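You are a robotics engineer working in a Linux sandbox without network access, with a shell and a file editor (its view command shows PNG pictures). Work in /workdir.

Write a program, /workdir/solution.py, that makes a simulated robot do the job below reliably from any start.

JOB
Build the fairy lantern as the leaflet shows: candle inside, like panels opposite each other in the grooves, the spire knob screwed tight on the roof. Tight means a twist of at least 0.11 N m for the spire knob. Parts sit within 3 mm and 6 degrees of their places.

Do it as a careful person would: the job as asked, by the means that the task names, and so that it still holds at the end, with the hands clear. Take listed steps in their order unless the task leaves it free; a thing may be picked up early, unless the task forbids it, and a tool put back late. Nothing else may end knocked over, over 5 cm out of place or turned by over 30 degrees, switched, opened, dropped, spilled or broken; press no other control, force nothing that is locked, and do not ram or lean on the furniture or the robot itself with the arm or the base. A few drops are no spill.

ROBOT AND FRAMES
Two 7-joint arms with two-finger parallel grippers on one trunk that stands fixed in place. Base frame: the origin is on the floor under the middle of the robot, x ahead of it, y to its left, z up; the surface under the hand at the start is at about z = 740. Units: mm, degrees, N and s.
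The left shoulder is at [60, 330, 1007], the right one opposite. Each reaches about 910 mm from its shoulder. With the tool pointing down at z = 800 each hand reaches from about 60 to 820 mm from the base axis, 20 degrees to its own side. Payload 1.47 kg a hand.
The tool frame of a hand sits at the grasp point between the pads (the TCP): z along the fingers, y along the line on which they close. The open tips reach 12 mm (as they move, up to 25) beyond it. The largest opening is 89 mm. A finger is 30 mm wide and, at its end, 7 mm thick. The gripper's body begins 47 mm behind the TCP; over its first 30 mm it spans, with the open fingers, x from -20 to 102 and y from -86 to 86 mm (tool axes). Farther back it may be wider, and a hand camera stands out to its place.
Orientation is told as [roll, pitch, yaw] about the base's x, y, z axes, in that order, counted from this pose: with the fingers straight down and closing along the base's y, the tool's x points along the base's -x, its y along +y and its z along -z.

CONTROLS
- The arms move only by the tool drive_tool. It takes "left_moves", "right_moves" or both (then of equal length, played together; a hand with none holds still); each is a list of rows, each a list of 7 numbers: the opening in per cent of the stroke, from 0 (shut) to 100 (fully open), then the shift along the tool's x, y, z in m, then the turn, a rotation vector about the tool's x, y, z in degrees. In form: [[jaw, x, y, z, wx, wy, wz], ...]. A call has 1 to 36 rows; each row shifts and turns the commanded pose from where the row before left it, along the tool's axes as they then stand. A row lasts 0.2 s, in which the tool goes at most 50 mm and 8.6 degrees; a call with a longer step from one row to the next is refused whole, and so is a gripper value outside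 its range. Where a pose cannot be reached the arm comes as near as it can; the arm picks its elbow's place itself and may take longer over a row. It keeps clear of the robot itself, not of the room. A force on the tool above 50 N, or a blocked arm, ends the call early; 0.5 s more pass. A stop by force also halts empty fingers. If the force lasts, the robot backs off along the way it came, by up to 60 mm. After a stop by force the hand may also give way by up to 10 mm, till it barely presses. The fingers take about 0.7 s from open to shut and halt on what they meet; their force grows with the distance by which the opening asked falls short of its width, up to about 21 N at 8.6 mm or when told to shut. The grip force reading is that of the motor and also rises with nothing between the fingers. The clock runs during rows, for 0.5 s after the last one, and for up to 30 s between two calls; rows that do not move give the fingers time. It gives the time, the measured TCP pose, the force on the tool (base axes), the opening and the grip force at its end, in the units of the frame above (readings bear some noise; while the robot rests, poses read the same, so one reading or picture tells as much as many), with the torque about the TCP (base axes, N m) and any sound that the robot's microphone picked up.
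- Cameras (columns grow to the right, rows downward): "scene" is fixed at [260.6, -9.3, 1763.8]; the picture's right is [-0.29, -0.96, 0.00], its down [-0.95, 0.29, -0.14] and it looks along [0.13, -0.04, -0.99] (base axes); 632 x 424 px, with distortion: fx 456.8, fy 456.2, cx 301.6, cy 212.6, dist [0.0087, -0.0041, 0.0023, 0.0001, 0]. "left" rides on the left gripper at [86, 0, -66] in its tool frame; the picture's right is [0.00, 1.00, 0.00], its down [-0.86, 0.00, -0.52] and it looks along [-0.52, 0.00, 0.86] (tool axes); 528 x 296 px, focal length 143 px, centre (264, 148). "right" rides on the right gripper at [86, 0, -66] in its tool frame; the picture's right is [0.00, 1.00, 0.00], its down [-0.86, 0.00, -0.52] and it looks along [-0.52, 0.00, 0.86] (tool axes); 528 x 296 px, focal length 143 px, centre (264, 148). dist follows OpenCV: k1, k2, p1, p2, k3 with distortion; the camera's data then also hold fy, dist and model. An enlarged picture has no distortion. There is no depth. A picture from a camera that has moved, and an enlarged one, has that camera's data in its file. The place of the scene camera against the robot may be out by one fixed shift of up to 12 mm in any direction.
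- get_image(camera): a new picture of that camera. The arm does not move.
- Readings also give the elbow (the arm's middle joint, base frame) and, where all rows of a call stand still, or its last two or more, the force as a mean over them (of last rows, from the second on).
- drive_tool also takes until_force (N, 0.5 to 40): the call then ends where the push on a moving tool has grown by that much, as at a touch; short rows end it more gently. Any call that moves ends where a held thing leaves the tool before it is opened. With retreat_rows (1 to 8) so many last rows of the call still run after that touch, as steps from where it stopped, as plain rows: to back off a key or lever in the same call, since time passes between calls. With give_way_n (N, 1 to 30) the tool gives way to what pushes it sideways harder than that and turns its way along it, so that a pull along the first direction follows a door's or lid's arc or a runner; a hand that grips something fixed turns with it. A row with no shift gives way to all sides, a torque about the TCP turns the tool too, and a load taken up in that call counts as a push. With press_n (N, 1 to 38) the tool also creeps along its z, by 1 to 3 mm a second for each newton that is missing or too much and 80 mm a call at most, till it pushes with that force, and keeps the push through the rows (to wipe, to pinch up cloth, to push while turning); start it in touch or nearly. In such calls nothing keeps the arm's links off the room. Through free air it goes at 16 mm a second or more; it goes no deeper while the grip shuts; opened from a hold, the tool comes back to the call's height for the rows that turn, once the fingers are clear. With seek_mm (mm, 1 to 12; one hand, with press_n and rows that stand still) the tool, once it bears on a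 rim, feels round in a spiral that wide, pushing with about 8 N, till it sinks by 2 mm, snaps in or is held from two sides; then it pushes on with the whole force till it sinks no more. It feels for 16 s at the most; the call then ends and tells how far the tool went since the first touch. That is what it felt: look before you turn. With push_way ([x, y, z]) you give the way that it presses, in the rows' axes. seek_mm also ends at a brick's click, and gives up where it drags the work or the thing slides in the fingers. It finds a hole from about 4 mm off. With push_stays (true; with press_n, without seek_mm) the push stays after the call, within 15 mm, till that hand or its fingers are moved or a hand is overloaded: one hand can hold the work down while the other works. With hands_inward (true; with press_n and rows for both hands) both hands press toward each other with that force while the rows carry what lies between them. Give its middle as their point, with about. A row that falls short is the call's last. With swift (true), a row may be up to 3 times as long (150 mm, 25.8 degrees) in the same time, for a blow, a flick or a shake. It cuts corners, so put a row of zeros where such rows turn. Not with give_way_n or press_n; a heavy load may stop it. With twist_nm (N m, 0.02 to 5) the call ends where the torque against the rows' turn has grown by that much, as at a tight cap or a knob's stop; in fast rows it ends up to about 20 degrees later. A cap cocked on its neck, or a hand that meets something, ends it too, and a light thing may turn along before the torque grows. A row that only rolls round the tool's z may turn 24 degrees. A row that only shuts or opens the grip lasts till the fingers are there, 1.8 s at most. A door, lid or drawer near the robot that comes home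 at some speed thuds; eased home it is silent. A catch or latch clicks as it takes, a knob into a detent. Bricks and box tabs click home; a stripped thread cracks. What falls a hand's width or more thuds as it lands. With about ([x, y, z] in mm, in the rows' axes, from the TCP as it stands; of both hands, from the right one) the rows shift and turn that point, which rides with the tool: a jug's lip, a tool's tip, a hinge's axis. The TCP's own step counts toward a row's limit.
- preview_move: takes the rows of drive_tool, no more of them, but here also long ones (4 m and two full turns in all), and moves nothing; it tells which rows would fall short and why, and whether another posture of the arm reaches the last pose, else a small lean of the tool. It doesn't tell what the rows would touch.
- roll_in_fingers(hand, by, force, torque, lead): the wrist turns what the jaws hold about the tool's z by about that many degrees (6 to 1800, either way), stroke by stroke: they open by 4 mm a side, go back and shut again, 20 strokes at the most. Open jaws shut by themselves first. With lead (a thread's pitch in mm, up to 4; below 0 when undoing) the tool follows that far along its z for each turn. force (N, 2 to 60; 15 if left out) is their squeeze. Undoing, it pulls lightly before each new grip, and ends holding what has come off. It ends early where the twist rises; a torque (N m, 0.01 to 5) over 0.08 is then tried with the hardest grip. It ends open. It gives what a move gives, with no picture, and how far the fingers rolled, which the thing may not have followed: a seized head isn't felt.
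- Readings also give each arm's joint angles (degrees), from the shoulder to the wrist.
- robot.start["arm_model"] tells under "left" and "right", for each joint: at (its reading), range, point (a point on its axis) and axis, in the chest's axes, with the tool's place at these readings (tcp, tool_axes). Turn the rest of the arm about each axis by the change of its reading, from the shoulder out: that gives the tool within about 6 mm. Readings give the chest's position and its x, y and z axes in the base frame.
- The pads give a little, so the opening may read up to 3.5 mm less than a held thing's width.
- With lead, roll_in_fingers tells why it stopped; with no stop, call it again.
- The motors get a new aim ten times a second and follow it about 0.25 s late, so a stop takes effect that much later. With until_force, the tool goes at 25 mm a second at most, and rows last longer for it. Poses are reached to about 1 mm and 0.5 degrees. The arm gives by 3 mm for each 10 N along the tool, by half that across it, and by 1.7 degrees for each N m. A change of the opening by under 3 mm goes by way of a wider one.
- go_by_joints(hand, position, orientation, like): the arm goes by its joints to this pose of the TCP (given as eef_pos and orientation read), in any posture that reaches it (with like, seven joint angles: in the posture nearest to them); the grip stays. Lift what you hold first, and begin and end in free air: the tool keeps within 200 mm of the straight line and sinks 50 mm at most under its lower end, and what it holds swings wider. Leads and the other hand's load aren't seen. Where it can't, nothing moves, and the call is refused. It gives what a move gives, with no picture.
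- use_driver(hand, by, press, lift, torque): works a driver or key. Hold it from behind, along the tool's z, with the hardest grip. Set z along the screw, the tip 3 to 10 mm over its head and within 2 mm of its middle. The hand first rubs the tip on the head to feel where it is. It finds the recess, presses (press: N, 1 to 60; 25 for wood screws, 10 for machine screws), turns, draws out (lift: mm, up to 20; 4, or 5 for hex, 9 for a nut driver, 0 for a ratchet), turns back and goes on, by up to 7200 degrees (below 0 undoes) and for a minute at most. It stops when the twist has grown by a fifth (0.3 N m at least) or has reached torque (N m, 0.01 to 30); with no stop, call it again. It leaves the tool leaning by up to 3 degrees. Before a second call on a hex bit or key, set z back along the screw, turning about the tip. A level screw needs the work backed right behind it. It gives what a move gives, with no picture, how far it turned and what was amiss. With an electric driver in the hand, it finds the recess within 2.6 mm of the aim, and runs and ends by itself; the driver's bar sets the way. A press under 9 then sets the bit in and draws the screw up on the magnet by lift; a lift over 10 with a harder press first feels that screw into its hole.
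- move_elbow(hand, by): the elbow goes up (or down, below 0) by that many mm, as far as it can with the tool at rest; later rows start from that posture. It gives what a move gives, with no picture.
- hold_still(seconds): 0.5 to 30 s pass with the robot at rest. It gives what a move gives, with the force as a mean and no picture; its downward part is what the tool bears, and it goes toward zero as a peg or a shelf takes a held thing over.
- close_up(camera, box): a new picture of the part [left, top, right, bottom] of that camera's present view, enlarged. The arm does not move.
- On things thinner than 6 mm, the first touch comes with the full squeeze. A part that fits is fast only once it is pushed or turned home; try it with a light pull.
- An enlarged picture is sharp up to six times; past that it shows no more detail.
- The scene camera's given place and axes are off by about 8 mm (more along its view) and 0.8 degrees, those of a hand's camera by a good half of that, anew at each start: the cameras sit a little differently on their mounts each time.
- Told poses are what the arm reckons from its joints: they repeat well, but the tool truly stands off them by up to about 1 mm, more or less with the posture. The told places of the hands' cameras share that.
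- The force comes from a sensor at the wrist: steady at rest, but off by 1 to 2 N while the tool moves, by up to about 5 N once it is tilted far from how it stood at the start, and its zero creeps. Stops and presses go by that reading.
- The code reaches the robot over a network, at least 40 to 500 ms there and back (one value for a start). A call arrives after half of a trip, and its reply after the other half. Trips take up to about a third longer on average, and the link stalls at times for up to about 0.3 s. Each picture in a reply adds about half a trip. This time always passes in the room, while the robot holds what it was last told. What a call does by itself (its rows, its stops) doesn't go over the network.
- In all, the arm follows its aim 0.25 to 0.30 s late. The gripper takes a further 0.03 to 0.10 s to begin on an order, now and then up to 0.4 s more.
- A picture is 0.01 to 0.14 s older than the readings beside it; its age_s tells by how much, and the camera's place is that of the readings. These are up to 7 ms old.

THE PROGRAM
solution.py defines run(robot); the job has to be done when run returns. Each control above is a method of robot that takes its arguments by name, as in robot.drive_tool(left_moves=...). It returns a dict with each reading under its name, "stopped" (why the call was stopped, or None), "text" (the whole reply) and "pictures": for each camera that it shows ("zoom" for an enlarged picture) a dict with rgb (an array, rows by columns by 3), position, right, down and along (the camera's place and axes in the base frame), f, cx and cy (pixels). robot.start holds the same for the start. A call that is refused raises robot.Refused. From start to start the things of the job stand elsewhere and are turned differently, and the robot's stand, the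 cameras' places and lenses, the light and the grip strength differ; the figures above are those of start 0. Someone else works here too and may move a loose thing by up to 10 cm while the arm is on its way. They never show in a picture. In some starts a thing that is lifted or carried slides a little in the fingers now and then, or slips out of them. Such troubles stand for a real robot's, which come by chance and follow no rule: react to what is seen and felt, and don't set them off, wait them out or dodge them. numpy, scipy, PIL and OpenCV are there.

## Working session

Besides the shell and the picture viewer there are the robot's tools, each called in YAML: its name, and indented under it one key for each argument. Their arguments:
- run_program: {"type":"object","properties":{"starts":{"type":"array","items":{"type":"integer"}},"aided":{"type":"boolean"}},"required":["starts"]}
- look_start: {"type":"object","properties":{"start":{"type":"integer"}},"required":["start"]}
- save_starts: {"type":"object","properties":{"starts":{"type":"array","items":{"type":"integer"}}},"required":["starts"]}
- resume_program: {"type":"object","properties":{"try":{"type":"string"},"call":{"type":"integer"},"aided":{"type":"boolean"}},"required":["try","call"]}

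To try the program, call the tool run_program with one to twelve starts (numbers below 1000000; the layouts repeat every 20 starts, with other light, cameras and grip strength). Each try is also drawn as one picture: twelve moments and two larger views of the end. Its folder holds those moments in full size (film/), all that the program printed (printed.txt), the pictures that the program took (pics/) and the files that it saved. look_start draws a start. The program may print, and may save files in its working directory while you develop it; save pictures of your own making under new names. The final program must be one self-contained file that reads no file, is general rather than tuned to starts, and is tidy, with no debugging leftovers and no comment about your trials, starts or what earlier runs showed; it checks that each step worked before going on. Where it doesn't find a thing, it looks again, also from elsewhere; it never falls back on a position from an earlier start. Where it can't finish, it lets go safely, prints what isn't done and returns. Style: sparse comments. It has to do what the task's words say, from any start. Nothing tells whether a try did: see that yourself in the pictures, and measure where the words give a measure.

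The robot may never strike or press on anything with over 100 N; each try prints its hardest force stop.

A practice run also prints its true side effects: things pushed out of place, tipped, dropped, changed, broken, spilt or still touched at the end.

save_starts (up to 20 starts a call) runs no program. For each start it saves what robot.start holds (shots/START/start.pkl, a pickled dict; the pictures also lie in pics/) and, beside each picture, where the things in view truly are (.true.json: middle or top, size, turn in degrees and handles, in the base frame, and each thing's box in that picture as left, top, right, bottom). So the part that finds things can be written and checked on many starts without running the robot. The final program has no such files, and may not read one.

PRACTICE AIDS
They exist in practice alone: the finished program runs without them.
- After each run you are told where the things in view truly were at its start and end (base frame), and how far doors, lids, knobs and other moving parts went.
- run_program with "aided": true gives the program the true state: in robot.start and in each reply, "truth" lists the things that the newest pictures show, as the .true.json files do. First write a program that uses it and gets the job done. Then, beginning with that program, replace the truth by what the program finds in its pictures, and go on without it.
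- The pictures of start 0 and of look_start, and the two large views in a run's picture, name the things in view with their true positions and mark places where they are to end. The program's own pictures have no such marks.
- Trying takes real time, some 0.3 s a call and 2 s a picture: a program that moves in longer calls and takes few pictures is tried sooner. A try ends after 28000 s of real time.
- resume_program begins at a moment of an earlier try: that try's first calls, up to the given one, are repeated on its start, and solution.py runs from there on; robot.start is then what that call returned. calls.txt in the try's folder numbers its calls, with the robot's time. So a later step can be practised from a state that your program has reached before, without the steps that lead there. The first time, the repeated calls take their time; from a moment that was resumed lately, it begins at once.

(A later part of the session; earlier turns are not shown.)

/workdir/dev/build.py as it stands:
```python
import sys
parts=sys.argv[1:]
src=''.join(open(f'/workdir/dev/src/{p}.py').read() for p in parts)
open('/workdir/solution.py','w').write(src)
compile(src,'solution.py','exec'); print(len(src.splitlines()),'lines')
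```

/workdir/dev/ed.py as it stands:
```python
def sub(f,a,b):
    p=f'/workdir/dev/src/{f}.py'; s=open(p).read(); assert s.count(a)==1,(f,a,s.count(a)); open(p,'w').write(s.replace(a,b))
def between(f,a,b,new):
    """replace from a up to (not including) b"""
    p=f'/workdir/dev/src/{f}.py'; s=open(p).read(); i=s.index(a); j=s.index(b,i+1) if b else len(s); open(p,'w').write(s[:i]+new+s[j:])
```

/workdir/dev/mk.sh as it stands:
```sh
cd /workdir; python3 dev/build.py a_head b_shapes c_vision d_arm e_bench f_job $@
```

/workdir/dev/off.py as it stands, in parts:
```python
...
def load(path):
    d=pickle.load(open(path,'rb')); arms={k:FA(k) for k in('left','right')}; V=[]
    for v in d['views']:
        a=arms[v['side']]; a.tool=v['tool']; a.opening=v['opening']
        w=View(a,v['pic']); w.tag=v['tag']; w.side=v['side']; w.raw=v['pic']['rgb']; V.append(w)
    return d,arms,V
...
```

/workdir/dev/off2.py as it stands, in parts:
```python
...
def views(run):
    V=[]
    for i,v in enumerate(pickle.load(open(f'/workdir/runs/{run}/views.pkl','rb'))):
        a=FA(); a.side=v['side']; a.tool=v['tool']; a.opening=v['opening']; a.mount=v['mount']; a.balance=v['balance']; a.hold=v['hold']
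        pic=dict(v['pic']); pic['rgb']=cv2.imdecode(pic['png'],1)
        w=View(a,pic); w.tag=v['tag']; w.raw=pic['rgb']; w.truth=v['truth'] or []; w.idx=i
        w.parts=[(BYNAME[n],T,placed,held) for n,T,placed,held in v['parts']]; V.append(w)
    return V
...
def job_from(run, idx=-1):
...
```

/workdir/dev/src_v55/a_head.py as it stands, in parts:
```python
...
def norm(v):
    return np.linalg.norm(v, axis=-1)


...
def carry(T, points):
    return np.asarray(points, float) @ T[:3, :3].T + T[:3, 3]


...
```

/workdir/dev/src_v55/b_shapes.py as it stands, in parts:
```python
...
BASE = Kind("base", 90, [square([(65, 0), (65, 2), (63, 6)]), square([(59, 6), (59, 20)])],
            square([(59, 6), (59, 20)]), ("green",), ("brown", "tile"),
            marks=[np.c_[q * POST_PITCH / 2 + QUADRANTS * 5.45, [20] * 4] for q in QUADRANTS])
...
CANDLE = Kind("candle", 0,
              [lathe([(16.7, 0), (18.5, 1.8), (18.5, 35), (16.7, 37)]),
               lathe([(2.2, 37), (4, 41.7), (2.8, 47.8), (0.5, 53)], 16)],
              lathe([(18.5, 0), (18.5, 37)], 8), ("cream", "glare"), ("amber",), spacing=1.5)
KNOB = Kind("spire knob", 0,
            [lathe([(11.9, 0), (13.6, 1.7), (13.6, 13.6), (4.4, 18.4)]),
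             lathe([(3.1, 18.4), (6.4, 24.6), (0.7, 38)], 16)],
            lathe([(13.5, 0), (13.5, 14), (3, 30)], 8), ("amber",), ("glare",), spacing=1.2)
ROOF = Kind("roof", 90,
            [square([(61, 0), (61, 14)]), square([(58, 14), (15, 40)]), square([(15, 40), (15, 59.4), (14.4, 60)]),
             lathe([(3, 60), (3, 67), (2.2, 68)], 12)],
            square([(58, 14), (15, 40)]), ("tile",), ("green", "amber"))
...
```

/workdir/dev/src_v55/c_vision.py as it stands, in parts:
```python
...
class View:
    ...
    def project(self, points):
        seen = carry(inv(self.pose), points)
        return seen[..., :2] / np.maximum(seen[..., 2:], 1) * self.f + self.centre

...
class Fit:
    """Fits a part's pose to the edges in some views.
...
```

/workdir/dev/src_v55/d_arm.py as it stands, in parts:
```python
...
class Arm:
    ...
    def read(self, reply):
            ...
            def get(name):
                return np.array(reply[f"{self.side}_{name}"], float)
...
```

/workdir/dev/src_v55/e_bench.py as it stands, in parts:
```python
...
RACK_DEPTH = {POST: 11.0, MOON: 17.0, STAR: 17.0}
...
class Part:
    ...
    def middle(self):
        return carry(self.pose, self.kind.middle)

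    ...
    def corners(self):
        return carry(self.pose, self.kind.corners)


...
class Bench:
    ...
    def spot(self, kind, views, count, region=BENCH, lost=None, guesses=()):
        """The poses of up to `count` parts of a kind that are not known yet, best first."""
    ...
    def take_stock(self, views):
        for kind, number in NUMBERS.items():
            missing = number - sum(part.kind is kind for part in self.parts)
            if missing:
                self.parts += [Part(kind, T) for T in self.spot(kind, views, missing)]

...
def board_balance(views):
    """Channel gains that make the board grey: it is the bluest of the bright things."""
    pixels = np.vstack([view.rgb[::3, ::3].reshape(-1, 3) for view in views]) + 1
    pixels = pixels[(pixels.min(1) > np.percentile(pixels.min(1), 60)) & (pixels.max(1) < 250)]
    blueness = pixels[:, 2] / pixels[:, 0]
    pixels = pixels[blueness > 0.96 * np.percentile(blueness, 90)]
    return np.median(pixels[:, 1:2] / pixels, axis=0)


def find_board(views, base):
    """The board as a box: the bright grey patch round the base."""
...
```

```bash
cd /workdir; cat > /tmp/a.py <<'E'
import pickle,glob,cv2,numpy as np
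out=[]
for f in sorted(glob.glob('/workdir/runs/0[45]*/views.pkl')):
    D=pickle.load(open(f,'rb'))
    if len(D)<30 or D[0]['tag']!='survey': continue
    for side in ('left','right'):
        P=np.vstack([cv2.imdecode(d['pic']['png'],1)[::3,::3].reshape(-1,3) for d in D[:6] if d['side']==side]).astype(float)+1
        br=P.min(1)>np.percentile(P.min(1),60)
        out.append((round(float((br&(P.max(1)<250)).sum()/br.sum()),2),f.split('/')[-2],side,[d for d in D if d['side']==side][-1]['balance'].round(2).tolist()))
out.sort(); print(len(out)); 
for o in out[:10]: print(o)
E
python3 /tmp/a.py
```

```text
148
(0.39, '054_start1407', 'right', [0.9900000095367432, 1.0, 1.0099999904632568])
(0.86, '054_start1410', 'right', [1.0199999809265137, 1.0, 0.9700000286102295])
(0.95, '041_start1009', 'left', [1.0199999809265137, 1.0, 1.0])
(0.95, '052_start1212', 'left', [1.0099999904632568, 1.0, 0.9900000095367432])
(0.95, '053_start1317', 'left', [1.0399999618530273, 1.0, 0.9800000190734863])
(0.97, '042_start1013', 'left', [1.0199999809265137, 1.0, 0.9900000095367432])
(0.98, '052_start1219', 'left', [1.0499999523162842, 1.0, 0.9700000286102295])
(0.98, '055_start1509', 'left', [1.0099999904632568, 1.0, 0.9900000095367432])
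(0.99, '041_start1004', 'left', [1.059999942779541, 1.0, 0.9599999785423279])
(0.99, '041_start1008', 'left', [1.0299999713897705, 1.0, 1.0])
```

```bash
cd /workdir; cat > /tmp/e.py <<'E'
exec(open('/workdir/dev/ed.py').read())
sub('e_bench','''    pixels = pixels[(pixels.min(1) > np.percentile(pixels.min(1), 60)) & (pixels.max(1) < 250)]
''','''    pixels = pixels[pixels.max(1) < 250]
    pixels = pixels[pixels.min(1) > np.percentile(pixels.min(1), 60)]
''')
E
python3 /tmp/e.py; cat > /tmp/a.py <<'E'
exec(open('/workdir/dev/off2.py').read())
import os
worst=[]
for run in sorted(os.listdir('/workdir/runs')):
    if run[:3] not in ('052','054'): continue
    V=views(run)
    for side in ('left','right'):
        b=board_balance([v for v in V[:6] if v.arm.side==side]); old=[v for v in V if v.arm.side==side][-1].arm.balance
        worst.append((round(float(np.abs(b-old).max()),3),run,side))
print(sorted(worst)[-4:])
for gain in (1.0,1.15,1.3):
    J,V=job_from('054_start1407',24)
    for v in V:
        if v.arm.side=='right':
            v.rgb=cv2.GaussianBlur(np.minimum(255,v.raw.astype(np.float32)*gain),(0,0),0.7); v.maps={}
    b=board_balance([v for v in V[:6] if v.arm.side=='right'])
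    for v in V:
        if v.arm.side=='right': v.arm.balance=b
    J.parts=[]; found=J.spot(BASE,V[:6],1); J.parts=[J.base]
    J.take_stock(V[:6])
    print(gain,b.round(3).tolist(),[T[:3,3] for T in found],[(p.kind.name[:4],p.middle.round().tolist()) for p in J.parts if p.kind in (ROOF,KNOB,CANDLE)],len(J.parts))
    bd=find_board(V[:6],J.base.pose); print('   board',bd[1][:2,3],bd[0].corners.max(0))
    near=[v for v in V if v.tag=='examine' and v.arm.side=='right']
    for a,c in zip(near[::2],near[1::2]):
        k,T,_,_=min(V[c.idx+1].parts,key=lambda p:norm(a.project(carry(p[1],p[0].middle))-a.centre)+norm(c.project(carry(p[1],p[0].middle))-c.centre))
        f=Fit(k,T,[a,c],[3]*6,sunk=RACK_DEPTH.get(k,0)); print('     ',k.name,round(f.score,2),(f.scores*100).round(),f.moved)
E
python3 /tmp/a.py
```

```text
[(0.0, '054_start1428', 'left'), (0.0, '054_start1428', 'right'), (0.0, '054_start1435', 'left'), (0.0, '054_start1435', 'right')]
1.0 [0.9919999837875366, 1.0, 1.0069999694824219] [array([445.2, -65.2, 752. ])] [('roof', [393.0, -367.0, 785.0]), ('spir', [243.0, -228.0, 759.0]), ('cand', [394.0, -227.0, 777.0])] 12
   board [435. -65.] [328.  158.  750.9]
      candle 0.16 [14. 18.] [-0.2  1.1 -0.1 -0.1 -0.   0. ]
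      roof 0.79 [80. 79.] [ 0. -0.  0.  0.  0.  0.]
      spire knob 0.79 [82. 83.] [ 0.  0.  0. -0.  0. -0.]
      spire knob 0.68 [71. 71.] [ 0.  -0.  -0.  -0.1 -0.1 -0. ]
1.15 [0.9909999966621399, 1.0, 1.0089999437332153] [array([445.1, -65.2, 751.7])] [('roof', [393.0, -367.0, 785.0]), ('spir', [243.0, -228.0, 759.0]), ('cand', [667.0, -544.0, 762.0])] 12
   board [435. -65.] [328.  158.  750.9]
      candle 0.16 [15. 18.] [-0.3  1.  -0.1 -0.1 -0.1  0. ]
      roof 0.79 [80. 79.] [ 0. -0.  0.  0.  0. -0.]
      spire knob 0.79 [82. 83.] [-0.  0.  0. -0.  0. -0.]
      spire knob 0.69 [71. 73.] [-0.  -0.  -0.1 -0.1 -0.1  0. ]
1.3 [0.9900000095367432, 1.0, 1.0099999904632568] [array([445.1, -65.2, 751.4])] [('roof', [393.0, -367.0, 785.0]), ('spir', [243.0, -228.0, 759.0]), ('cand', [667.0, -543.0, 764.0])] 12
   board [436. -66.] [329.  159.  750.9]
      candle 0.16 [15. 18.] [-0.1  0.8 -0.1 -0.1  0.   0. ]
      roof 0.79 [80. 80.] [-0. -0. -0.  0.  0. -0.]
      spire knob 0.77 [82. 80.] [-0.  0.  0. -0.  0. -0.]
      spire knob 0.71 [72. 76.] [-0.  -0.  -0.1 -0.1 -0.1 -0. ]
```

```bash
cd /workdir; sh dev/mk.sh; rm -rf dev/src_v56; cp -r dev/src dev/src_v56; awk 'length>120' solution.py; python3 - <<'E'
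import ast,re,collections
s=open('/workdir/solution.py').read(); t=ast.parse(s)
defs=set()
for n in ast.walk(t):
    if isinstance(n,(ast.FunctionDef,ast.ClassDef)): defs.add(n.name)
    if isinstance(n,ast.Name) and isinstance(n.ctx,ast.Store): defs.add(n.id)
    if isinstance(n,ast.Attribute) and isinstance(n.ctx,ast.Store): defs.add(n.attr)
    if isinstance(n,ast.alias): defs.add((n.asname or n.name).split('.')[0])
loads=collections.Counter()
for n in ast.walk(t):
    if isinstance(n,ast.Name) and isinstance(n.ctx,ast.Load): loads[n.id]+=1
    if isinstance(n,ast.Attribute) and isinstance(n.ctx,ast.Load): loads[n.attr]+=1
print('unused',[d for d in defs if not loads[d]])
import builtins
args={a.arg for n in ast.walk(t) if isinstance(n,ast.arguments) for a in n.args+n.kwonlyargs+[x for x in (n.vararg,n.kwarg) if x]}|{n.name for n in ast.walk(t) if isinstance(n,ast.ExceptHandler) and n.name}
print('undefined',{n.id for n in ast.walk(t) if isinstance(n,ast.Name)}-defs-args-set(dir(builtins)))
print(len(s.split('\n')),'lines')
E
grep -n "#" solution.py | grep -v "# ---"; grep -n "open(\|truth\|pickle\|print(" solution.py
```

```text
1671 lines
unused ['run', '_']
undefined set()
1672 lines
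271:# Middle and spread of log(red / green) and log(blue / green), with the board as neutral.
1076:# The places on the base, in the leaflet's order.
1086:# A part is gripped at `height` on its axis, `depth` beyond the TCP, and built in with the hand pitched by up to
1087:# `pitch`. It meets its place `entry` mm above it. As it may have slid, a second try counts within `slack`.
1088:# Where it sticks, the aim is nudged by `play` along its x and y.
1099:# A panel sways across its plane on the way down, so that an edge that rides on a rib drops into the groove.
1105:# A plan that is not direct first gets a better grip on the part.
1403:        if fit.seen < 60:  # the load hides it
1474:        part.pose = at_height(fit.pose, max(fit.pose[2, 3], seat[2, 3]))  # nothing sits lower than its seat
1489:                    if part.kind is POST and latest.kind in PANELS:  # the panel wedges it and has to come out
1556:            if twists[-1] > TIGHT or sum(twist > TIGHT_ENOUGH for twist in twists) > 8:  # a weak grip slips round
1644:                print(f"Trying again: {trouble}.")
1667:        print("The lantern is built.")
1670:        print(f"Stopped, as {trouble}. Not done: {undone}.")
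```

run_program:
  starts: [2006,2008,2012,2013,2015,2016,2000,2002,2003,2007,2011,2019]

```text
start 2006: the program ran to its end; ended at 857 s after 410 calls; force stops 0; side effects: none; picture: runs/056_start2006/film.png
truly, at the start (base frame, mm): electric candle middle [172.0, 216.0, 758.0], turned 83.0 degrees; grooved post middle [280.0, 245.0, 813.0], turned -90.0 degrees; grooved post middle [350.0, 245.0, 813.0], turned -90.0 degrees; grooved post middle [420.0, 245.0, 813.0], turned -90.0 degrees; grooved post middle [490.0, 245.0, 813.0], turned -90.0 degrees; moon panel middle [277.0, 347.0, 803.0], turned -90.0 degrees; star panel middle [347.0, 347.0, 803.0], turned -90.0 degrees; moon panel middle [487.0, 347.0, 803.0], turned -90.0 degrees; star panel middle [417.0, 347.0, 803.0], turned -90.0 degrees; lantern roof middle [471.0, -150.0, 785.0], turned 126.0 degrees; spire knob middle [206.0, 141.0, 762.0], turned -121.0 degrees; green t-shirt middle [565.0, -424.0, 775.0], its own corners (two of the hem, then the upper outer ends) [[522.0, -424.0, 745.0], [565.0, -440.0, 745.0], [614.0, -504.0, 745.0], [554.0, -318.0, 747.0]], the middle of its top edge [615.0, -399.0, 745.0], 20% lying open; shirt basket middle [570.0, -420.0, 765.0], turned -90.0 degrees; folded teal t-shirt middle [830.0, -380.0, 771.0], turned -89.0 degrees; folded teal t-shirt middle [840.0, -376.0, 750.0], turned -91.0 degrees; lantern leaflet middle [700.0, 10.0, 873.0], turned -82.0 degrees
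truly, at the end (base frame, mm): electric candle middle [395.0, 85.0, 791.0], turned 86.0 degrees; grooved post middle [352.0, 128.0, 821.0], turned -91.0 degrees; grooved post middle [352.0, 43.0, 821.0], turned 0.0 degrees; grooved post middle [438.0, 42.0, 821.0], turned 89.0 degrees; grooved post middle [438.0, 128.0, 821.0], turned -90.0 degrees; moon panel middle [352.0, 86.0, 820.0], turned -91.0 degrees; star panel middle [394.0, 42.0, 820.0], turned -1.0 degrees; moon panel middle [439.0, 84.0, 820.0], turned 90.0 degrees; star panel middle [396.0, 128.0, 820.0], turned -1.0 degrees; lantern roof middle [395.0, 86.0, 905.0], turned -1.0 degrees; spire knob middle [395.0, 86.0, 950.0], turned 64.0 degrees; green t-shirt middle [565.0, -424.0, 775.0], its own corners (two of the hem, then the upper outer ends) [[522.0, -424.0, 745.0], [565.0, -440.0, 745.0], [614.0, -504.0, 745.0], [554.0, -318.0, 747.0]], the middle of its top edge [615.0, -399.0, 745.0], 20% lying open; purple t-shirt middle [575.0, 594.0, 775.0], its own corners (two of the hem, then the upper outer ends) [[618.0, 594.0, 745.0], [575.0, 610.0, 745.0], [526.0, 674.0, 745.0], [586.0, 488.0, 747.0]], the middle of its top edge [525.0, 569.0, 745.0], 20% lying open; shirt basket middle [570.0, -420.0, 765.0], turned -90.0 degrees; shirt basket middle [570.0, 590.0, 765.0], turned -90.0 degrees; folded teal t-shirt middle [830.0, -380.0, 771.0], turned -89.0 degrees
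The lantern is built.

start 2008: the program ran to its end; ended at 847 s after 390 calls; force stops 0; side effects: none; picture: runs/056_start2008/film.png
truly, at the start (base frame, mm): electric candle middle [558.0, 73.0, 777.0], turned 99.0 degrees; grooved post middle [330.0, 195.0, 813.0], turned -90.0 degrees; grooved post middle [400.0, 195.0, 813.0], turned -90.0 degrees; grooved post middle [470.0, 195.0, 813.0], turned -90.0 degrees; grooved post middle [540.0, 195.0, 813.0], turned -90.0 degrees; moon panel middle [327.0, 297.0, 803.0], turned -90.0 degrees; star panel middle [397.0, 297.0, 803.0], turned -90.0 degrees; moon panel middle [537.0, 297.0, 803.0], turned -90.0 degrees; star panel middle [467.0, 297.0, 803.0], turned -90.0 degrees; lantern roof middle [348.0, -236.0, 785.0], turned 152.0 degrees; spire knob middle [576.0, -51.0, 770.0], turned 96.0 degrees; lantern base middle [445.0, 35.0, 761.0], turned -90.0 degrees; lantern project board middle [435.0, 35.0, 754.0], turned -90.0 degrees; lantern leaflet middle [714.0, -61.0, 873.0], turned -88.0 degrees; purple t-shirt middle [625.0, 544.0, 775.0], its own corners (two of the hem, then the upper outer ends) [[668.0, 544.0, 745.0], [625.0, 560.0, 745.0], [576.0, 624.0, 745.0], [635.0, 438.0, 747.0]], the middle of its top edge [574.0, 520.0, 745.0], 20% lying open; shirt basket middle [620.0, 540.0, 765.0], turned -90.0 degrees
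truly, at the end (base frame, mm): electric candle middle [445.0, 35.0, 791.0], turned -111.0 degrees; grooved post middle [403.0, 79.0, 821.0], turned -91.0 degrees; grooved post middle [402.0, -7.0, 821.0], turned -1.0 degrees; grooved post middle [488.0, -8.0, 821.0], turned 89.0 degrees; grooved post middle [488.0, 78.0, 821.0], turned -91.0 degrees; moon panel middle [402.0, 36.0, 820.0], turned -91.0 degrees; star panel middle [444.0, -8.0, 820.0], turned -1.0 degrees; moon panel middle [488.0, 34.0, 820.0], turned 89.0 degrees; star panel middle [446.0, 78.0, 820.0], turned -1.0 degrees; lantern roof middle [445.0, 35.0, 905.0], turned 88.0 degrees; spire knob middle [445.0, 35.0, 950.0], turned 2.0 degrees; green t-shirt middle [616.0, -474.0, 775.0], its own corners (two of the hem, then the upper outer ends) [[572.0, -474.0, 745.0], [615.0, -490.0, 745.0], [664.0, -554.0, 745.0], [605.0, -368.0, 747.0]], the middle of its top edge [666.0, -449.0, 745.0], 20% lying open; shirt basket middle [620.0, -470.0, 765.0], turned -90.0 degrees; purple t-shirt middle [625.0, 544.0, 775.0], its own corners (two of the hem, then the upper outer ends) [[668.0, 544.0, 745.0], [625.0, 560.0, 745.0], [576.0, 624.0, 745.0], [635.0, 438.0, 747.0]], the middle of its top edge [574.0, 520.0, 745.0], 20% lying open; shirt basket middle [620.0, 540.0, 765.0], turned -90.0 degrees
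The lantern is built.

start 2012: the program ran to its end; ended at 920 s after 412 calls; force stops 0; side effects: none; picture: runs/056_start2012/film.png
truly, at the start (base frame, mm): electric candle middle [327.0, 102.0, 758.0], turned -88.0 degrees; grooved post middle [430.0, 95.0, 813.0], turned -90.0 degrees; grooved post middle [500.0, 95.0, 813.0], turned -90.0 degrees; grooved post middle [570.0, 95.0, 813.0], turned -90.0 degrees; grooved post middle [640.0, 95.0, 813.0], turned -90.0 degrees; moon panel middle [427.0, 197.0, 803.0], turned -90.0 degrees; star panel middle [497.0, 197.0, 803.0], turned -90.0 degrees; moon panel middle [637.0, 197.0, 803.0], turned -90.0 degrees; star panel middle [567.0, 197.0, 803.0], turned -90.0 degrees; lantern roof middle [580.0, -340.0, 785.0], turned 175.0 degrees; spire knob middle [652.0, -152.0, 770.0], turned -128.0 degrees; lantern base middle [545.0, -65.0, 761.0], turned -90.0 degrees; lantern project board middle [535.0, -65.0, 754.0], turned -90.0 degrees
truly, at the end (base frame, mm): electric candle middle [546.0, -65.0, 791.0], turned -93.0 degrees; grooved post middle [503.0, -21.0, 821.0], turned -1.0 degrees; grooved post middle [589.0, -22.0, 821.0], turned -91.0 degrees; grooved post middle [502.0, -107.0, 821.0], turned -1.0 degrees; grooved post middle [588.0, -108.0, 821.0], turned 89.0 degrees; moon panel middle [589.0, -66.0, 820.0], turned -91.0 degrees; star panel middle [544.0, -108.0, 820.0], turned -1.0 degrees; moon panel middle [502.0, -64.0, 820.0], turned -91.0 degrees; star panel middle [546.0, -21.0, 820.0], turned -1.0 degrees; lantern roof middle [545.0, -65.0, 905.0], turned -2.0 degrees; spire knob middle [545.0, -65.0, 950.0], turned 19.0 degrees; green t-shirt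 middle [715.0, -574.0, 775.0], its own corners (two of the hem, then the upper outer ends) [[672.0, -574.0, 745.0], [715.0, -590.0, 745.0], [764.0, -654.0, 745.0], [704.0, -468.0, 747.0]], the middle of its top edge [765.0, -549.0, 745.0], 20% lying open; shirt basket middle [720.0, -570.0, 765.0], turned -90.0 degrees
The lantern is built.

start 2013: the program ran to its end; ended at 809 s after 388 calls; force stops 0; side effects: none; picture: runs/056_start2013/film.png
truly, at the start (base frame, mm): electric candle middle [303.0, 31.0, 766.0], turned 122.0 degrees; grooved post middle [380.0, 195.0, 813.0], turned -90.0 degrees; grooved post middle [450.0, 195.0, 813.0], turned -90.0 degrees; grooved post middle [520.0, 195.0, 813.0], turned -90.0 degrees; grooved post middle [590.0, 195.0, 813.0], turned -90.0 degrees; moon panel middle [377.0, 297.0, 803.0], turned -90.0 degrees; star panel middle [447.0, 297.0, 803.0], turned -90.0 degrees; moon panel middle [587.0, 297.0, 803.0], turned -90.0 degrees; star panel middle [517.0, 297.0, 803.0], turned -90.0 degrees; lantern roof middle [504.0, -165.0, 785.0], turned 140.0 degrees; spire knob middle [290.0, -165.0, 759.0], turned -99.0 degrees; lantern base middle [495.0, 35.0, 761.0], turned -90.0 degrees; lantern project board middle [485.0, 35.0, 754.0], turned -90.0 degrees; purple t-shirt middle [675.0, 544.0, 775.0], its own corners (two of the hem, then the upper outer ends) [[718.0, 544.0, 745.0], [675.0, 560.0, 745.0], [626.0, 624.0, 745.0], [685.0, 438.0, 747.0]], the middle of its top edge [624.0, 520.0, 745.0], 20% lying open; shirt basket middle [670.0, 540.0, 765.0], turned -90.0 degrees; lantern leaflet middle [801.0, -73.0, 873.0], turned -92.0 degrees
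truly, at the end (base frame, mm): electric candle middle [496.0, 35.0, 791.0], turned 33.0 degrees; grooved post middle [452.0, -7.0, 821.0], turned 89.0 degrees; grooved post middle [453.0, 79.0, 821.0], turned -91.0 degrees; grooved post middle [539.0, 78.0, 821.0], turned -91.0 degrees; grooved post middle [538.0, -8.0, 821.0], turned 89.0 degrees; moon panel middle [452.0, 36.0, 820.0], turned 89.0 degrees; star panel middle [494.0, -8.0, 820.0], turned -1.0 degrees; moon panel middle [538.0, 34.0, 820.0], turned -91.0 degrees; star panel middle [496.0, 78.0, 820.0], turned -1.0 degrees; lantern roof middle [495.0, 35.0, 905.0], turned 178.0 degrees; spire knob middle [495.0, 35.0, 950.0], turned 14.0 degrees; green t-shirt middle [666.0, -474.0, 775.0], its own corners (two of the hem, then the upper outer ends) [[622.0, -474.0, 745.0], [665.0, -490.0, 745.0], [714.0, -554.0, 745.0], [655.0, -368.0, 747.0]], the middle of its top edge [716.0, -449.0, 745.0], 20% lying open; shirt basket middle [670.0, -470.0, 765.0], turned -90.0 degrees; purple t-shirt middle [675.0, 544.0, 775.0], its own corners (two of the hem, then the upper outer ends) [[718.0, 544.0, 745.0], [675.0, 560.0, 745.0], [626.0, 624.0, 745.0], [685.0, 438.0, 747.0]], the middle of its top edge [624.0, 520.0, 745.0], 20% lying open; shirt basket middle [670.0, 540.0, 765.0], turned -90.0 degrees
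The lantern is built.

start 2015: the program ran to its end; ended at 902 s after 384 calls; force stops 0; side effects: none; picture: runs/056_start2015/film.png
truly, at the start (base frame, mm): electric candle middle [250.0, 37.0, 771.0], turned -63.0 degrees; grooved post middle [330.0, 145.0, 813.0], turned -90.0 degrees; grooved post middle [400.0, 145.0, 813.0], turned -90.0 degrees; grooved post middle [470.0, 145.0, 813.0], turned -90.0 degrees; grooved post middle [540.0, 145.0, 813.0], turned -90.0 degrees; moon panel middle [327.0, 247.0, 803.0], turned -90.0 degrees; star panel middle [397.0, 247.0, 803.0], turned -90.0 degrees; moon panel middle [537.0, 247.0, 803.0], turned -90.0 degrees; star panel middle [467.0, 247.0, 803.0], turned -90.0 degrees; lantern roof middle [552.0, -167.0, 785.0], turned 89.0 degrees; spire knob middle [463.0, -269.0, 770.0], turned 156.0 degrees; lantern base middle [445.0, -15.0, 761.0], turned -90.0 degrees; lantern project board middle [435.0, -15.0, 754.0], turned -90.0 degrees; lantern leaflet middle [752.0, 30.0, 873.0], turned -83.0 degrees
truly, at the end (base frame, mm): electric candle middle [444.0, -14.0, 791.0], turned -147.0 degrees; grooved post middle [403.0, 29.0, 821.0], turned -91.0 degrees; grooved post middle [402.0, -57.0, 821.0], turned 0.0 degrees; grooved post middle [488.0, -58.0, 821.0], turned 89.0 degrees; grooved post middle [489.0, 28.0, 821.0], turned -91.0 degrees; moon panel middle [403.0, -13.0, 820.0], turned -91.0 degrees; star panel middle [444.0, -57.0, 820.0], turned -1.0 degrees; moon panel middle [489.0, -14.0, 820.0], turned 89.0 degrees; star panel middle [446.0, 29.0, 820.0], turned -1.0 degrees; lantern roof middle [445.0, -14.0, 905.0], turned -2.0 degrees; spire knob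 middle [445.0, -14.0, 950.0], turned -106.0 degrees; green t-shirt middle [616.0, -524.0, 775.0], its own corners (two of the hem, then the upper outer ends) [[572.0, -524.0, 745.0], [615.0, -540.0, 745.0], [664.0, -604.0, 745.0], [605.0, -418.0, 747.0]], the middle of its top edge [666.0, -499.0, 745.0], 20% lying open; shirt basket middle [620.0, -520.0, 765.0], turned -90.0 degrees; purple t-shirt middle [625.0, 494.0, 775.0], its own corners (two of the hem, then the upper outer ends) [[668.0, 494.0, 745.0], [625.0, 510.0, 745.0], [576.0, 574.0, 745.0], [635.0, 388.0, 747.0]], the middle of its top edge [574.0, 470.0, 745.0], 20% lying open; shirt basket middle [620.0, 490.0, 765.0], turned -90.0 degrees
The lantern is built.

start 2016: the program ran to its end; ended at 1121 s after 442 calls; force stops 0; side effects: none; picture: runs/056_start2016/film.png
truly, at the start (base frame, mm): electric candle middle [327.0, -96.0, 758.0], turned -87.0 degrees; grooved post middle [430.0, 45.0, 813.0], turned -90.0 degrees; grooved post middle [500.0, 45.0, 813.0], turned -90.0 degrees; grooved post middle [570.0, 45.0, 813.0], turned -90.0 degrees; grooved post middle [640.0, 45.0, 813.0], turned -90.0 degrees; moon panel middle [427.0, 147.0, 803.0], turned -90.0 degrees; star panel middle [497.0, 147.0, 803.0], turned -90.0 degrees; moon panel middle [637.0, 147.0, 803.0], turned -90.0 degrees; star panel middle [567.0, 147.0, 803.0], turned -90.0 degrees; lantern roof middle [621.0, -359.0, 785.0], turned -116.0 degrees; spire knob middle [356.0, -260.0, 762.0], turned -95.0 degrees; lantern base middle [545.0, -115.0, 761.0], turned -90.0 degrees; lantern project board middle [535.0, -115.0, 754.0], turned -90.0 degrees
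truly, at the end (base frame, mm): electric candle middle [545.0, -115.0, 791.0], turned 94.0 degrees; grooved post middle [587.0, -158.0, 821.0], turned 89.0 degrees; grooved post middle [588.0, -72.0, 821.0], turned -91.0 degrees; grooved post middle [501.0, -157.0, 821.0], turned 0.0 degrees; grooved post middle [502.0, -71.0, 821.0], turned -91.0 degrees; moon panel middle [588.0, -116.0, 820.0], turned -91.0 degrees; star panel middle [544.0, -158.0, 820.0], turned -1.0 degrees; moon panel middle [502.0, -114.0, 820.0], turned -91.0 degrees; star panel middle [546.0, -72.0, 820.0], turned -1.0 degrees; lantern roof middle [545.0, -115.0, 905.0], turned -91.0 degrees; spire knob middle [545.0, -115.0, 950.0], turned 37.0 degrees; green t-shirt middle [716.0, -624.0, 775.0], its own corners (two of the hem, then the upper outer ends) [[672.0, -624.0, 745.0], [715.0, -640.0, 745.0], [764.0, -704.0, 745.0], [705.0, -518.0, 747.0]], the middle of its top edge [766.0, -599.0, 745.0], 20% lying open; shirt basket middle [720.0, -620.0, 765.0], turned -90.0 degrees
Trying again: a moon panel sits 2.9 mm and 0.9 degrees off.
The lantern is built.

start 2000: the program ran to its end; ended at 905 s after 394 calls; force stops 0; side effects: none; picture: runs/056_start2000/film.png
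truly, at the start (base frame, mm): electric candle middle [289.0, -199.0, 777.0], turned -52.0 degrees; grooved post middle [330.0, 145.0, 813.0], turned -90.0 degrees; grooved post middle [400.0, 145.0, 813.0], turned -90.0 degrees; grooved post middle [470.0, 145.0, 813.0], turned -90.0 degrees; grooved post middle [540.0, 145.0, 813.0], turned -90.0 degrees; moon panel middle [327.0, 247.0, 803.0], turned -90.0 degrees; star panel middle [397.0, 247.0, 803.0], turned -90.0 degrees; moon panel middle [537.0, 247.0, 803.0], turned -90.0 degrees; star panel middle [467.0, 247.0, 803.0], turned -90.0 degrees; lantern roof middle [531.0, -205.0, 785.0], turned 75.0 degrees; spire knob middle [475.0, -333.0, 770.0], turned -38.0 degrees; lantern base middle [445.0, -15.0, 761.0], turned -90.0 degrees; lantern project board middle [435.0, -15.0, 754.0], turned -90.0 degrees; lantern leaflet middle [774.0, 67.0, 873.0], turned -82.0 degrees
truly, at the end (base frame, mm): electric candle middle [446.0, -15.0, 791.0], turned -83.0 degrees; grooved post middle [403.0, 29.0, 821.0], turned -1.0 degrees; grooved post middle [489.0, 28.0, 821.0], turned -91.0 degrees; grooved post middle [401.0, -57.0, 821.0], turned -1.0 degrees; grooved post middle [487.0, -58.0, 821.0], turned 89.0 degrees; moon panel middle [488.0, -16.0, 820.0], turned -92.0 degrees; star panel middle [446.0, 28.0, 820.0], turned -2.0 degrees; moon panel middle [402.0, -13.0, 820.0], turned -92.0 degrees; star panel middle [444.0, -57.0, 820.0], turned -2.0 degrees; lantern roof middle [445.0, -14.0, 905.0], turned -92.0 degrees; spire knob middle [445.0, -14.0, 950.0], turned 59.0 degrees; green t-shirt middle [615.0, -524.0, 775.0], its own corners (two of the hem, then the upper outer ends) [[572.0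, -524.0, 745.0], [615.0, -540.0, 745.0], [664.0, -604.0, 745.0], [604.0, -418.0, 747.0]], the middle of its top edge [665.0, -499.0, 745.0], 20% lying open; shirt basket middle [620.0, -520.0, 765.0], turned -90.0 degrees; purple t-shirt middle [625.0, 494.0, 775.0], its own corners (two of the hem, then the upper outer ends) [[668.0, 494.0, 745.0], [625.0, 510.0, 745.0], [576.0, 574.0, 745.0], [636.0, 388.0, 747.0]], the middle of its top edge [575.0, 469.0, 745.0], 20% lying open; shirt basket middle [620.0, 490.0, 765.0], turned -90.0 degrees
The lantern is built.

start 2002: the program ran to its end; ended at 252 s after 139 calls; force stops 0; side effects: none; picture: runs/056_start2002/film.png
truly, at the start (base frame, mm): electric candle middle [299.0, 29.0, 777.0], turned -106.0 degrees; grooved post middle [330.0, 95.0, 813.0], turned -90.0 degrees; grooved post middle [400.0, 95.0, 813.0], turned -90.0 degrees; grooved post middle [470.0, 95.0, 813.0], turned -90.0 degrees; grooved post middle [540.0, 95.0, 813.0], turned -90.0 degrees; moon panel middle [327.0, 197.0, 803.0], turned -90.0 degrees; star panel middle [397.0, 197.0, 803.0], turned -90.0 degrees; moon panel middle [537.0, 197.0, 803.0], turned -90.0 degrees; star panel middle [467.0, 197.0, 803.0], turned -90.0 degrees; lantern roof middle [472.0, -247.0, 785.0], turned 8.0 degrees; spire knob middle [362.0, -234.0, 770.0], turned 146.0 degrees; lantern base middle [445.0, -65.0, 761.0], turned -90.0 degrees; lantern project board middle [435.0, -65.0, 754.0], turned -90.0 degrees; purple t-shirt middle [625.0, 444.0, 775.0], its own corners (two of the hem, then the upper outer ends) [[668.0, 444.0, 745.0], [625.0, 460.0, 745.0], [576.0, 524.0, 745.0], [636.0, 338.0, 747.0]], the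 middle of its top edge [574.0, 420.0, 745.0], 20% lying open; shirt basket middle [620.0, 440.0, 765.0], turned -90.0 degrees; lantern leaflet middle [766.0, -50.0, 873.0], turned -75.0 degrees
truly, at the end (base frame, mm): electric candle middle [299.0, 29.0, 777.0], turned -106.0 degrees; grooved post middle [330.0, 95.0, 813.0], turned -90.0 degrees; grooved post middle [400.0, 95.0, 813.0], turned -90.0 degrees; grooved post middle [470.0, 95.0, 813.0], turned -90.0 degrees; grooved post middle [540.0, 95.0, 813.0], turned -90.0 degrees; moon panel middle [327.0, 197.0, 803.0], turned -90.0 degrees; star panel middle [397.0, 197.0, 803.0], turned -90.0 degrees; moon panel middle [537.0, 197.0, 803.0], turned -90.0 degrees; star panel middle [467.0, 197.0, 803.0], turned -90.0 degrees; lantern roof middle [472.0, -247.0, 785.0], turned 8.0 degrees; spire knob middle [362.0, -234.0, 770.0], turned 146.0 degrees; green t-shirt middle [616.0, -574.0, 775.0], its own corners (two of the hem, then the upper outer ends) [[572.0, -574.0, 745.0], [615.0, -590.0, 745.0], [664.0, -654.0, 745.0], [605.0, -468.0, 747.0]], the middle of its top edge [666.0, -549.0, 745.0], 20% lying open; shirt basket middle [620.0, -570.0, 765.0], turned -90.0 degrees; purple t-shirt middle [625.0, 444.0, 775.0], its own corners (two of the hem, then the upper outer ends) [[668.0, 444.0, 745.0], [625.0, 460.0, 745.0], [576.0, 524.0, 745.0], [636.0, 338.0, 747.0]], the middle of its top edge [574.0, 420.0, 745.0], 20% lying open; shirt basket middle [620.0, 440.0, 765.0], turned -90.0 degrees
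Stopped, as the left camera does not show the base well. Not done: candle, post, moon panel, star panel, roof, spire knob.

start 2003: the program ran to its end; ended at 886 s after 384 calls; force stops 0; side effects: none; picture: runs/056_start2003/film.png
truly, at the start (base frame, mm): electric candle middle [308.0, -177.0, 777.0], turned -80.0 degrees; grooved post middle [330.0, 95.0, 813.0], turned -90.0 degrees; grooved post middle [400.0, 95.0, 813.0], turned -90.0 degrees; grooved post middle [470.0, 95.0, 813.0], turned -90.0 degrees; grooved post middle [540.0, 95.0, 813.0], turned -90.0 degrees; moon panel middle [327.0, 197.0, 803.0], turned -90.0 degrees; star panel middle [397.0, 197.0, 803.0], turned -90.0 degrees; moon panel middle [537.0, 197.0, 803.0], turned -90.0 degrees; star panel middle [467.0, 197.0, 803.0], turned -90.0 degrees; lantern roof middle [460.0, -337.0, 785.0], turned 103.0 degrees; spire knob middle [258.0, -158.0, 759.0], turned 14.0 degrees; lantern base middle [445.0, -65.0, 761.0], turned -90.0 degrees; lantern project board middle [435.0, -65.0, 754.0], turned -90.0 degrees; lantern leaflet middle [770.0, -100.0, 873.0], turned -84.0 degrees
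truly, at the end (base frame, mm): electric candle middle [445.0, -65.0, 791.0], turned 159.0 degrees; grooved post middle [403.0, -22.0, 821.0], turned -1.0 degrees; grooved post middle [489.0, -23.0, 821.0], turned -91.0 degrees; grooved post middle [402.0, -108.0, 821.0], turned -1.0 degrees; grooved post middle [488.0, -109.0, 821.0], turned 180.0 degrees; moon panel middle [488.0, -66.0, 820.0], turned -91.0 degrees; star panel middle [444.0, -108.0, 820.0], turned 179.0 degrees; moon panel middle [402.0, -64.0, 820.0], turned -90.0 degrees; star panel middle [446.0, -22.0, 820.0], turned -1.0 degrees; lantern roof middle [445.0, -65.0, 905.0], turned -92.0 degrees; spire knob middle [445.0, -65.0, 950.0], turned -64.0 degrees; green t-shirt middle [615.0, -574.0, 775.0], its own corners (two of the hem, then the upper outer ends) [[572.0, -574.0, 745.0], [615.0, -590.0, 745.0], [664.0, -654.0, 745.0], [604.0, -468.0, 747.0]], the middle of its top edge [665.0, -549.0, 745.0], 20% lying open; shirt basket middle [620.0, -570.0, 765.0], turned -90.0 degrees; purple t-shirt middle [625.0, 444.0, 775.0], its own corners (two of the hem, then the upper outer ends) [[668.0, 444.0, 745.0], [625.0, 460.0, 745.0], [576.0, 524.0, 745.0], [636.0, 338.0, 747.0]], the middle of its top edge [575.0, 419.0, 745.0], 20% lying open; shirt basket middle [620.0, 440.0, 765.0], turned -90.0 degrees
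The lantern is built.

start 2007: the program ran to its end; ended at 901 s after 401 calls; force stops 0; side effects: none; picture: runs/056_start2007/film.png
truly, at the start (base frame, mm): electric candle middle [394.0, -226.0, 777.0], turned -172.0 degrees; grooved post middle [330.0, 95.0, 813.0], turned -90.0 degrees; grooved post middle [400.0, 95.0, 813.0], turned -90.0 degrees; grooved post middle [470.0, 95.0, 813.0], turned -90.0 degrees; grooved post middle [540.0, 95.0, 813.0], turned -90.0 degrees; moon panel middle [327.0, 197.0, 803.0], turned -90.0 degrees; star panel middle [397.0, 197.0, 803.0], turned -90.0 degrees; moon panel middle [537.0, 197.0, 803.0], turned -90.0 degrees; star panel middle [467.0, 197.0, 803.0], turned -90.0 degrees; lantern roof middle [393.0, -366.0, 785.0], turned -54.0 degrees; spire knob middle [244.0, -227.0, 759.0], turned -175.0 degrees; lantern base middle [445.0, -65.0, 761.0], turned -90.0 degrees; lantern project board middle [435.0, -65.0, 754.0], turned -90.0 degrees; lantern leaflet middle [769.0, -85.0, 873.0], turned -91.0 degrees
truly, at the end (base frame, mm): electric candle middle [446.0, -66.0, 791.0], turned 8.0 degrees; grooved post middle [403.0, -22.0, 821.0], turned -1.0 degrees; grooved post middle [489.0, -23.0, 821.0], turned -91.0 degrees; grooved post middle [402.0, -107.0, 821.0], turned 0.0 degrees; grooved post middle [488.0, -108.0, 821.0], turned 179.0 degrees; moon panel middle [489.0, -66.0, 820.0], turned 89.0 degrees; star panel middle [444.0, -108.0, 820.0], turned 179.0 degrees; moon panel middle [402.0, -64.0, 820.0], turned -91.0 degrees; star panel middle [446.0, -22.0, 820.0], turned -1.0 degrees; lantern roof middle [445.0, -65.0, 905.0], turned 88.0 degrees; spire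 knob middle [445.0, -65.0, 950.0], turned -22.0 degrees; green t-shirt middle [616.0, -574.0, 775.0], its own corners (two of the hem, then the upper outer ends) [[572.0, -574.0, 745.0], [615.0, -590.0, 745.0], [664.0, -654.0, 745.0], [605.0, -468.0, 747.0]], the middle of its top edge [666.0, -549.0, 745.0], 20% lying open; shirt basket middle [620.0, -570.0, 765.0], turned -90.0 degrees; purple t-shirt middle [625.0, 444.0, 775.0], its own corners (two of the hem, then the upper outer ends) [[668.0, 444.0, 745.0], [625.0, 460.0, 745.0], [576.0, 524.0, 745.0], [636.0, 338.0, 747.0]], the middle of its top edge [574.0, 420.0, 745.0], 20% lying open; shirt basket middle [620.0, 440.0, 765.0], turned -90.0 degrees
The lantern is built.

start 2011: the program ran to its end; ended at 851 s after 394 calls; force stops 0; side effects: none; picture: runs/056_start2011/film.png
truly, at the start (base frame, mm): electric candle middle [553.0, -150.0, 777.0], turned 96.0 degrees; grooved post middle [330.0, 45.0, 813.0], turned -90.0 degrees; grooved post middle [400.0, 45.0, 813.0], turned -90.0 degrees; grooved post middle [470.0, 45.0, 813.0], turned -90.0 degrees; grooved post middle [540.0, 45.0, 813.0], turned -90.0 degrees; moon panel middle [327.0, 147.0, 803.0], turned -90.0 degrees; star panel middle [397.0, 147.0, 803.0], turned -90.0 degrees; moon panel middle [537.0, 147.0, 803.0], turned -90.0 degrees; star panel middle [467.0, 147.0, 803.0], turned -90.0 degrees; lantern roof middle [345.0, -422.0, 785.0], turned -97.0 degrees; spire knob middle [320.0, -152.0, 770.0], turned 178.0 degrees; lantern base middle [445.0, -115.0, 761.0], turned -90.0 degrees; lantern project board middle [435.0, -115.0, 754.0], turned -90.0 degrees; lantern leaflet middle [755.0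, -179.0, 873.0], turned -89.0 degrees
truly, at the end (base frame, mm): electric candle middle [445.0, -116.0, 791.0], turned 155.0 degrees; grooved post middle [403.0, -72.0, 821.0], turned -1.0 degrees; grooved post middle [489.0, -73.0, 821.0], turned -91.0 degrees; grooved post middle [487.0, -159.0, 821.0], turned 179.0 degrees; grooved post middle [402.0, -157.0, 821.0], turned -1.0 degrees; moon panel middle [488.0, -116.0, 820.0], turned -92.0 degrees; star panel middle [444.0, -158.0, 820.0], turned 179.0 degrees; moon panel middle [402.0, -114.0, 820.0], turned -92.0 degrees; star panel middle [446.0, -72.0, 820.0], turned -2.0 degrees; lantern roof middle [445.0, -115.0, 905.0], turned 178.0 degrees; spire knob middle [445.0, -115.0, 950.0], turned 97.0 degrees; green t-shirt middle [616.0, -624.0, 775.0], its own corners (two of the hem, then the upper outer ends) [[572.0, -624.0, 745.0], [615.0, -640.0, 745.0], [664.0, -704.0, 745.0], [605.0, -518.0, 747.0]], the middle of its top edge [666.0, -599.0, 745.0], 20% lying open; shirt basket middle [620.0, -620.0, 765.0], turned -90.0 degrees; purple t-shirt middle [625.0, 394.0, 775.0], its own corners (two of the hem, then the upper outer ends) [[668.0, 394.0, 745.0], [625.0, 410.0, 745.0], [576.0, 474.0, 745.0], [636.0, 288.0, 747.0]], the middle of its top edge [574.0, 370.0, 745.0], 20% lying open
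The lantern is built.

start 2019: the program ran to its end; ended at 818 s after 382 calls; force stops 0; side effects: none; picture: runs/056_start2019/film.png
truly, at the start (base frame, mm): electric candle middle [381.0, 83.0, 777.0], turned 179.0 degrees; grooved post middle [380.0, 145.0, 813.0], turned -90.0 degrees; grooved post middle [450.0, 145.0, 813.0], turned -90.0 degrees; grooved post middle [520.0, 145.0, 813.0], turned -90.0 degrees; grooved post middle [590.0, 145.0, 813.0], turned -90.0 degrees; moon panel middle [377.0, 247.0, 803.0], turned -90.0 degrees; star panel middle [447.0, 247.0, 803.0], turned -90.0 degrees; moon panel middle [587.0, 247.0, 803.0], turned -90.0 degrees; star panel middle [517.0, 247.0, 803.0], turned -90.0 degrees; lantern roof middle [484.0, -274.0, 785.0], turned -6.0 degrees; spire knob middle [446.0, -145.0, 770.0], turned -179.0 degrees; lantern base middle [495.0, -15.0, 761.0], turned -90.0 degrees; lantern project board middle [485.0, -15.0, 754.0], turned -90.0 degrees; purple t-shirt middle [675.0, 494.0, 775.0], its own corners (two of the hem, then the upper outer ends) [[718.0, 494.0, 745.0], [675.0, 510.0, 745.0], [626.0, 574.0, 745.0], [685.0, 388.0, 747.0]], the middle of its top edge [624.0, 470.0, 745.0], 20% lying open; shirt basket middle [670.0, 490.0, 765.0], turned -90.0 degrees
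truly, at the end (base frame, mm): electric candle middle [496.0, -15.0, 791.0], turned -91.0 degrees; grooved post middle [453.0, 29.0, 821.0], turned -1.0 degrees; grooved post middle [539.0, 28.0, 821.0], turned -91.0 degrees; grooved post middle [538.0, -58.0, 821.0], turned 90.0 degrees; grooved post middle [452.0, -58.0, 821.0], turned -2.0 degrees; moon panel middle [538.0, -16.0, 820.0], turned -91.0 degrees; star panel middle [496.0, 28.0, 820.0], turned -2.0 degrees; moon panel middle [453.0, -14.0, 820.0], turned -91.0 degrees; star panel middle [495.0, -58.0, 820.0], turned -1.0 degrees; lantern roof middle [495.0, -15.0, 905.0], turned -1.0 degrees; spire knob middle [495.0, -15.0, 950.0], turned 21.0 degrees; green t-shirt middle [666.0, -524.0, 775.0], its own corners (two of the hem, then the upper outer ends) [[622.0, -524.0, 745.0], [665.0, -540.0, 745.0], [714.0, -604.0, 745.0], [655.0, -418.0, 747.0]], the middle of its top edge [716.0, -499.0, 745.0], 20% lying open; shirt basket middle [670.0, -520.0, 765.0], turned -90.0 degrees; purple t-shirt middle [675.0, 494.0, 775.0], its own corners (two of the hem, then the upper outer ends) [[718.0, 494.0, 745.0], [675.0, 510.0, 745.0], [626.0, 574.0, 745.0], [685.0, 388.0, 747.0]], the middle of its top edge [624.0, 470.0, 745.0], 20% lying open; shirt basket middle [670.0, 490.0, 765.0], turned -90.0 degrees
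The lantern is built.
```

```bash
cd /workdir; ls runs/056_start2002/pics | grep png | tr '\n' ' '; python3 - <<'E'
import cv2,glob,numpy as np
F=[f for f in sorted(glob.glob('/workdir/runs/056_start2002/pics/*zoom*.png'))]
print(len(F))
I=[cv2.resize(cv2.imread(f),(396,222)) for f in F[:6]+F[12:22]]
cv2.imwrite('/tmp/m1.png',np.vstack([np.hstack(I[k:k+4]) for k in range(0,16,4)]))
E
```

```text
000_left.png 000_right.png 000_scene.png 009_zoom.png 011_zoom.png 014_zoom.png 019_zoom.png 021_zoom.png 024_zoom.png 028_zoom.png 032_zoom.png 034_zoom.png 037_zoom.png 039_zoom.png 044_zoom.png 046_zoom.png 050_zoom.png 058_zoom.png 061_zoom.png 064_zoom.png 066_zoom.png 069_zoom.png 074_zoom.png 076_zoom.png 080_zoom.png 086_zoom.png 089_zoom.png 092_zoom.png 097_zoom.png 101_zoom.png 103_zoom.png 105_zoom.png 108_zoom.png 112_zoom.png 115_zoom.png 118_zoom.png 124_zoom.png 126_zoom.png 130_zoom.png 135_zoom.png 138_zoom.png 140_zoom.png 143_zoom.png 145_zoom.png 149_zoom.png 152_zoom.png 155_zoom.png 161_zoom.png 163_zoom.png 166_zoom.png 47
```

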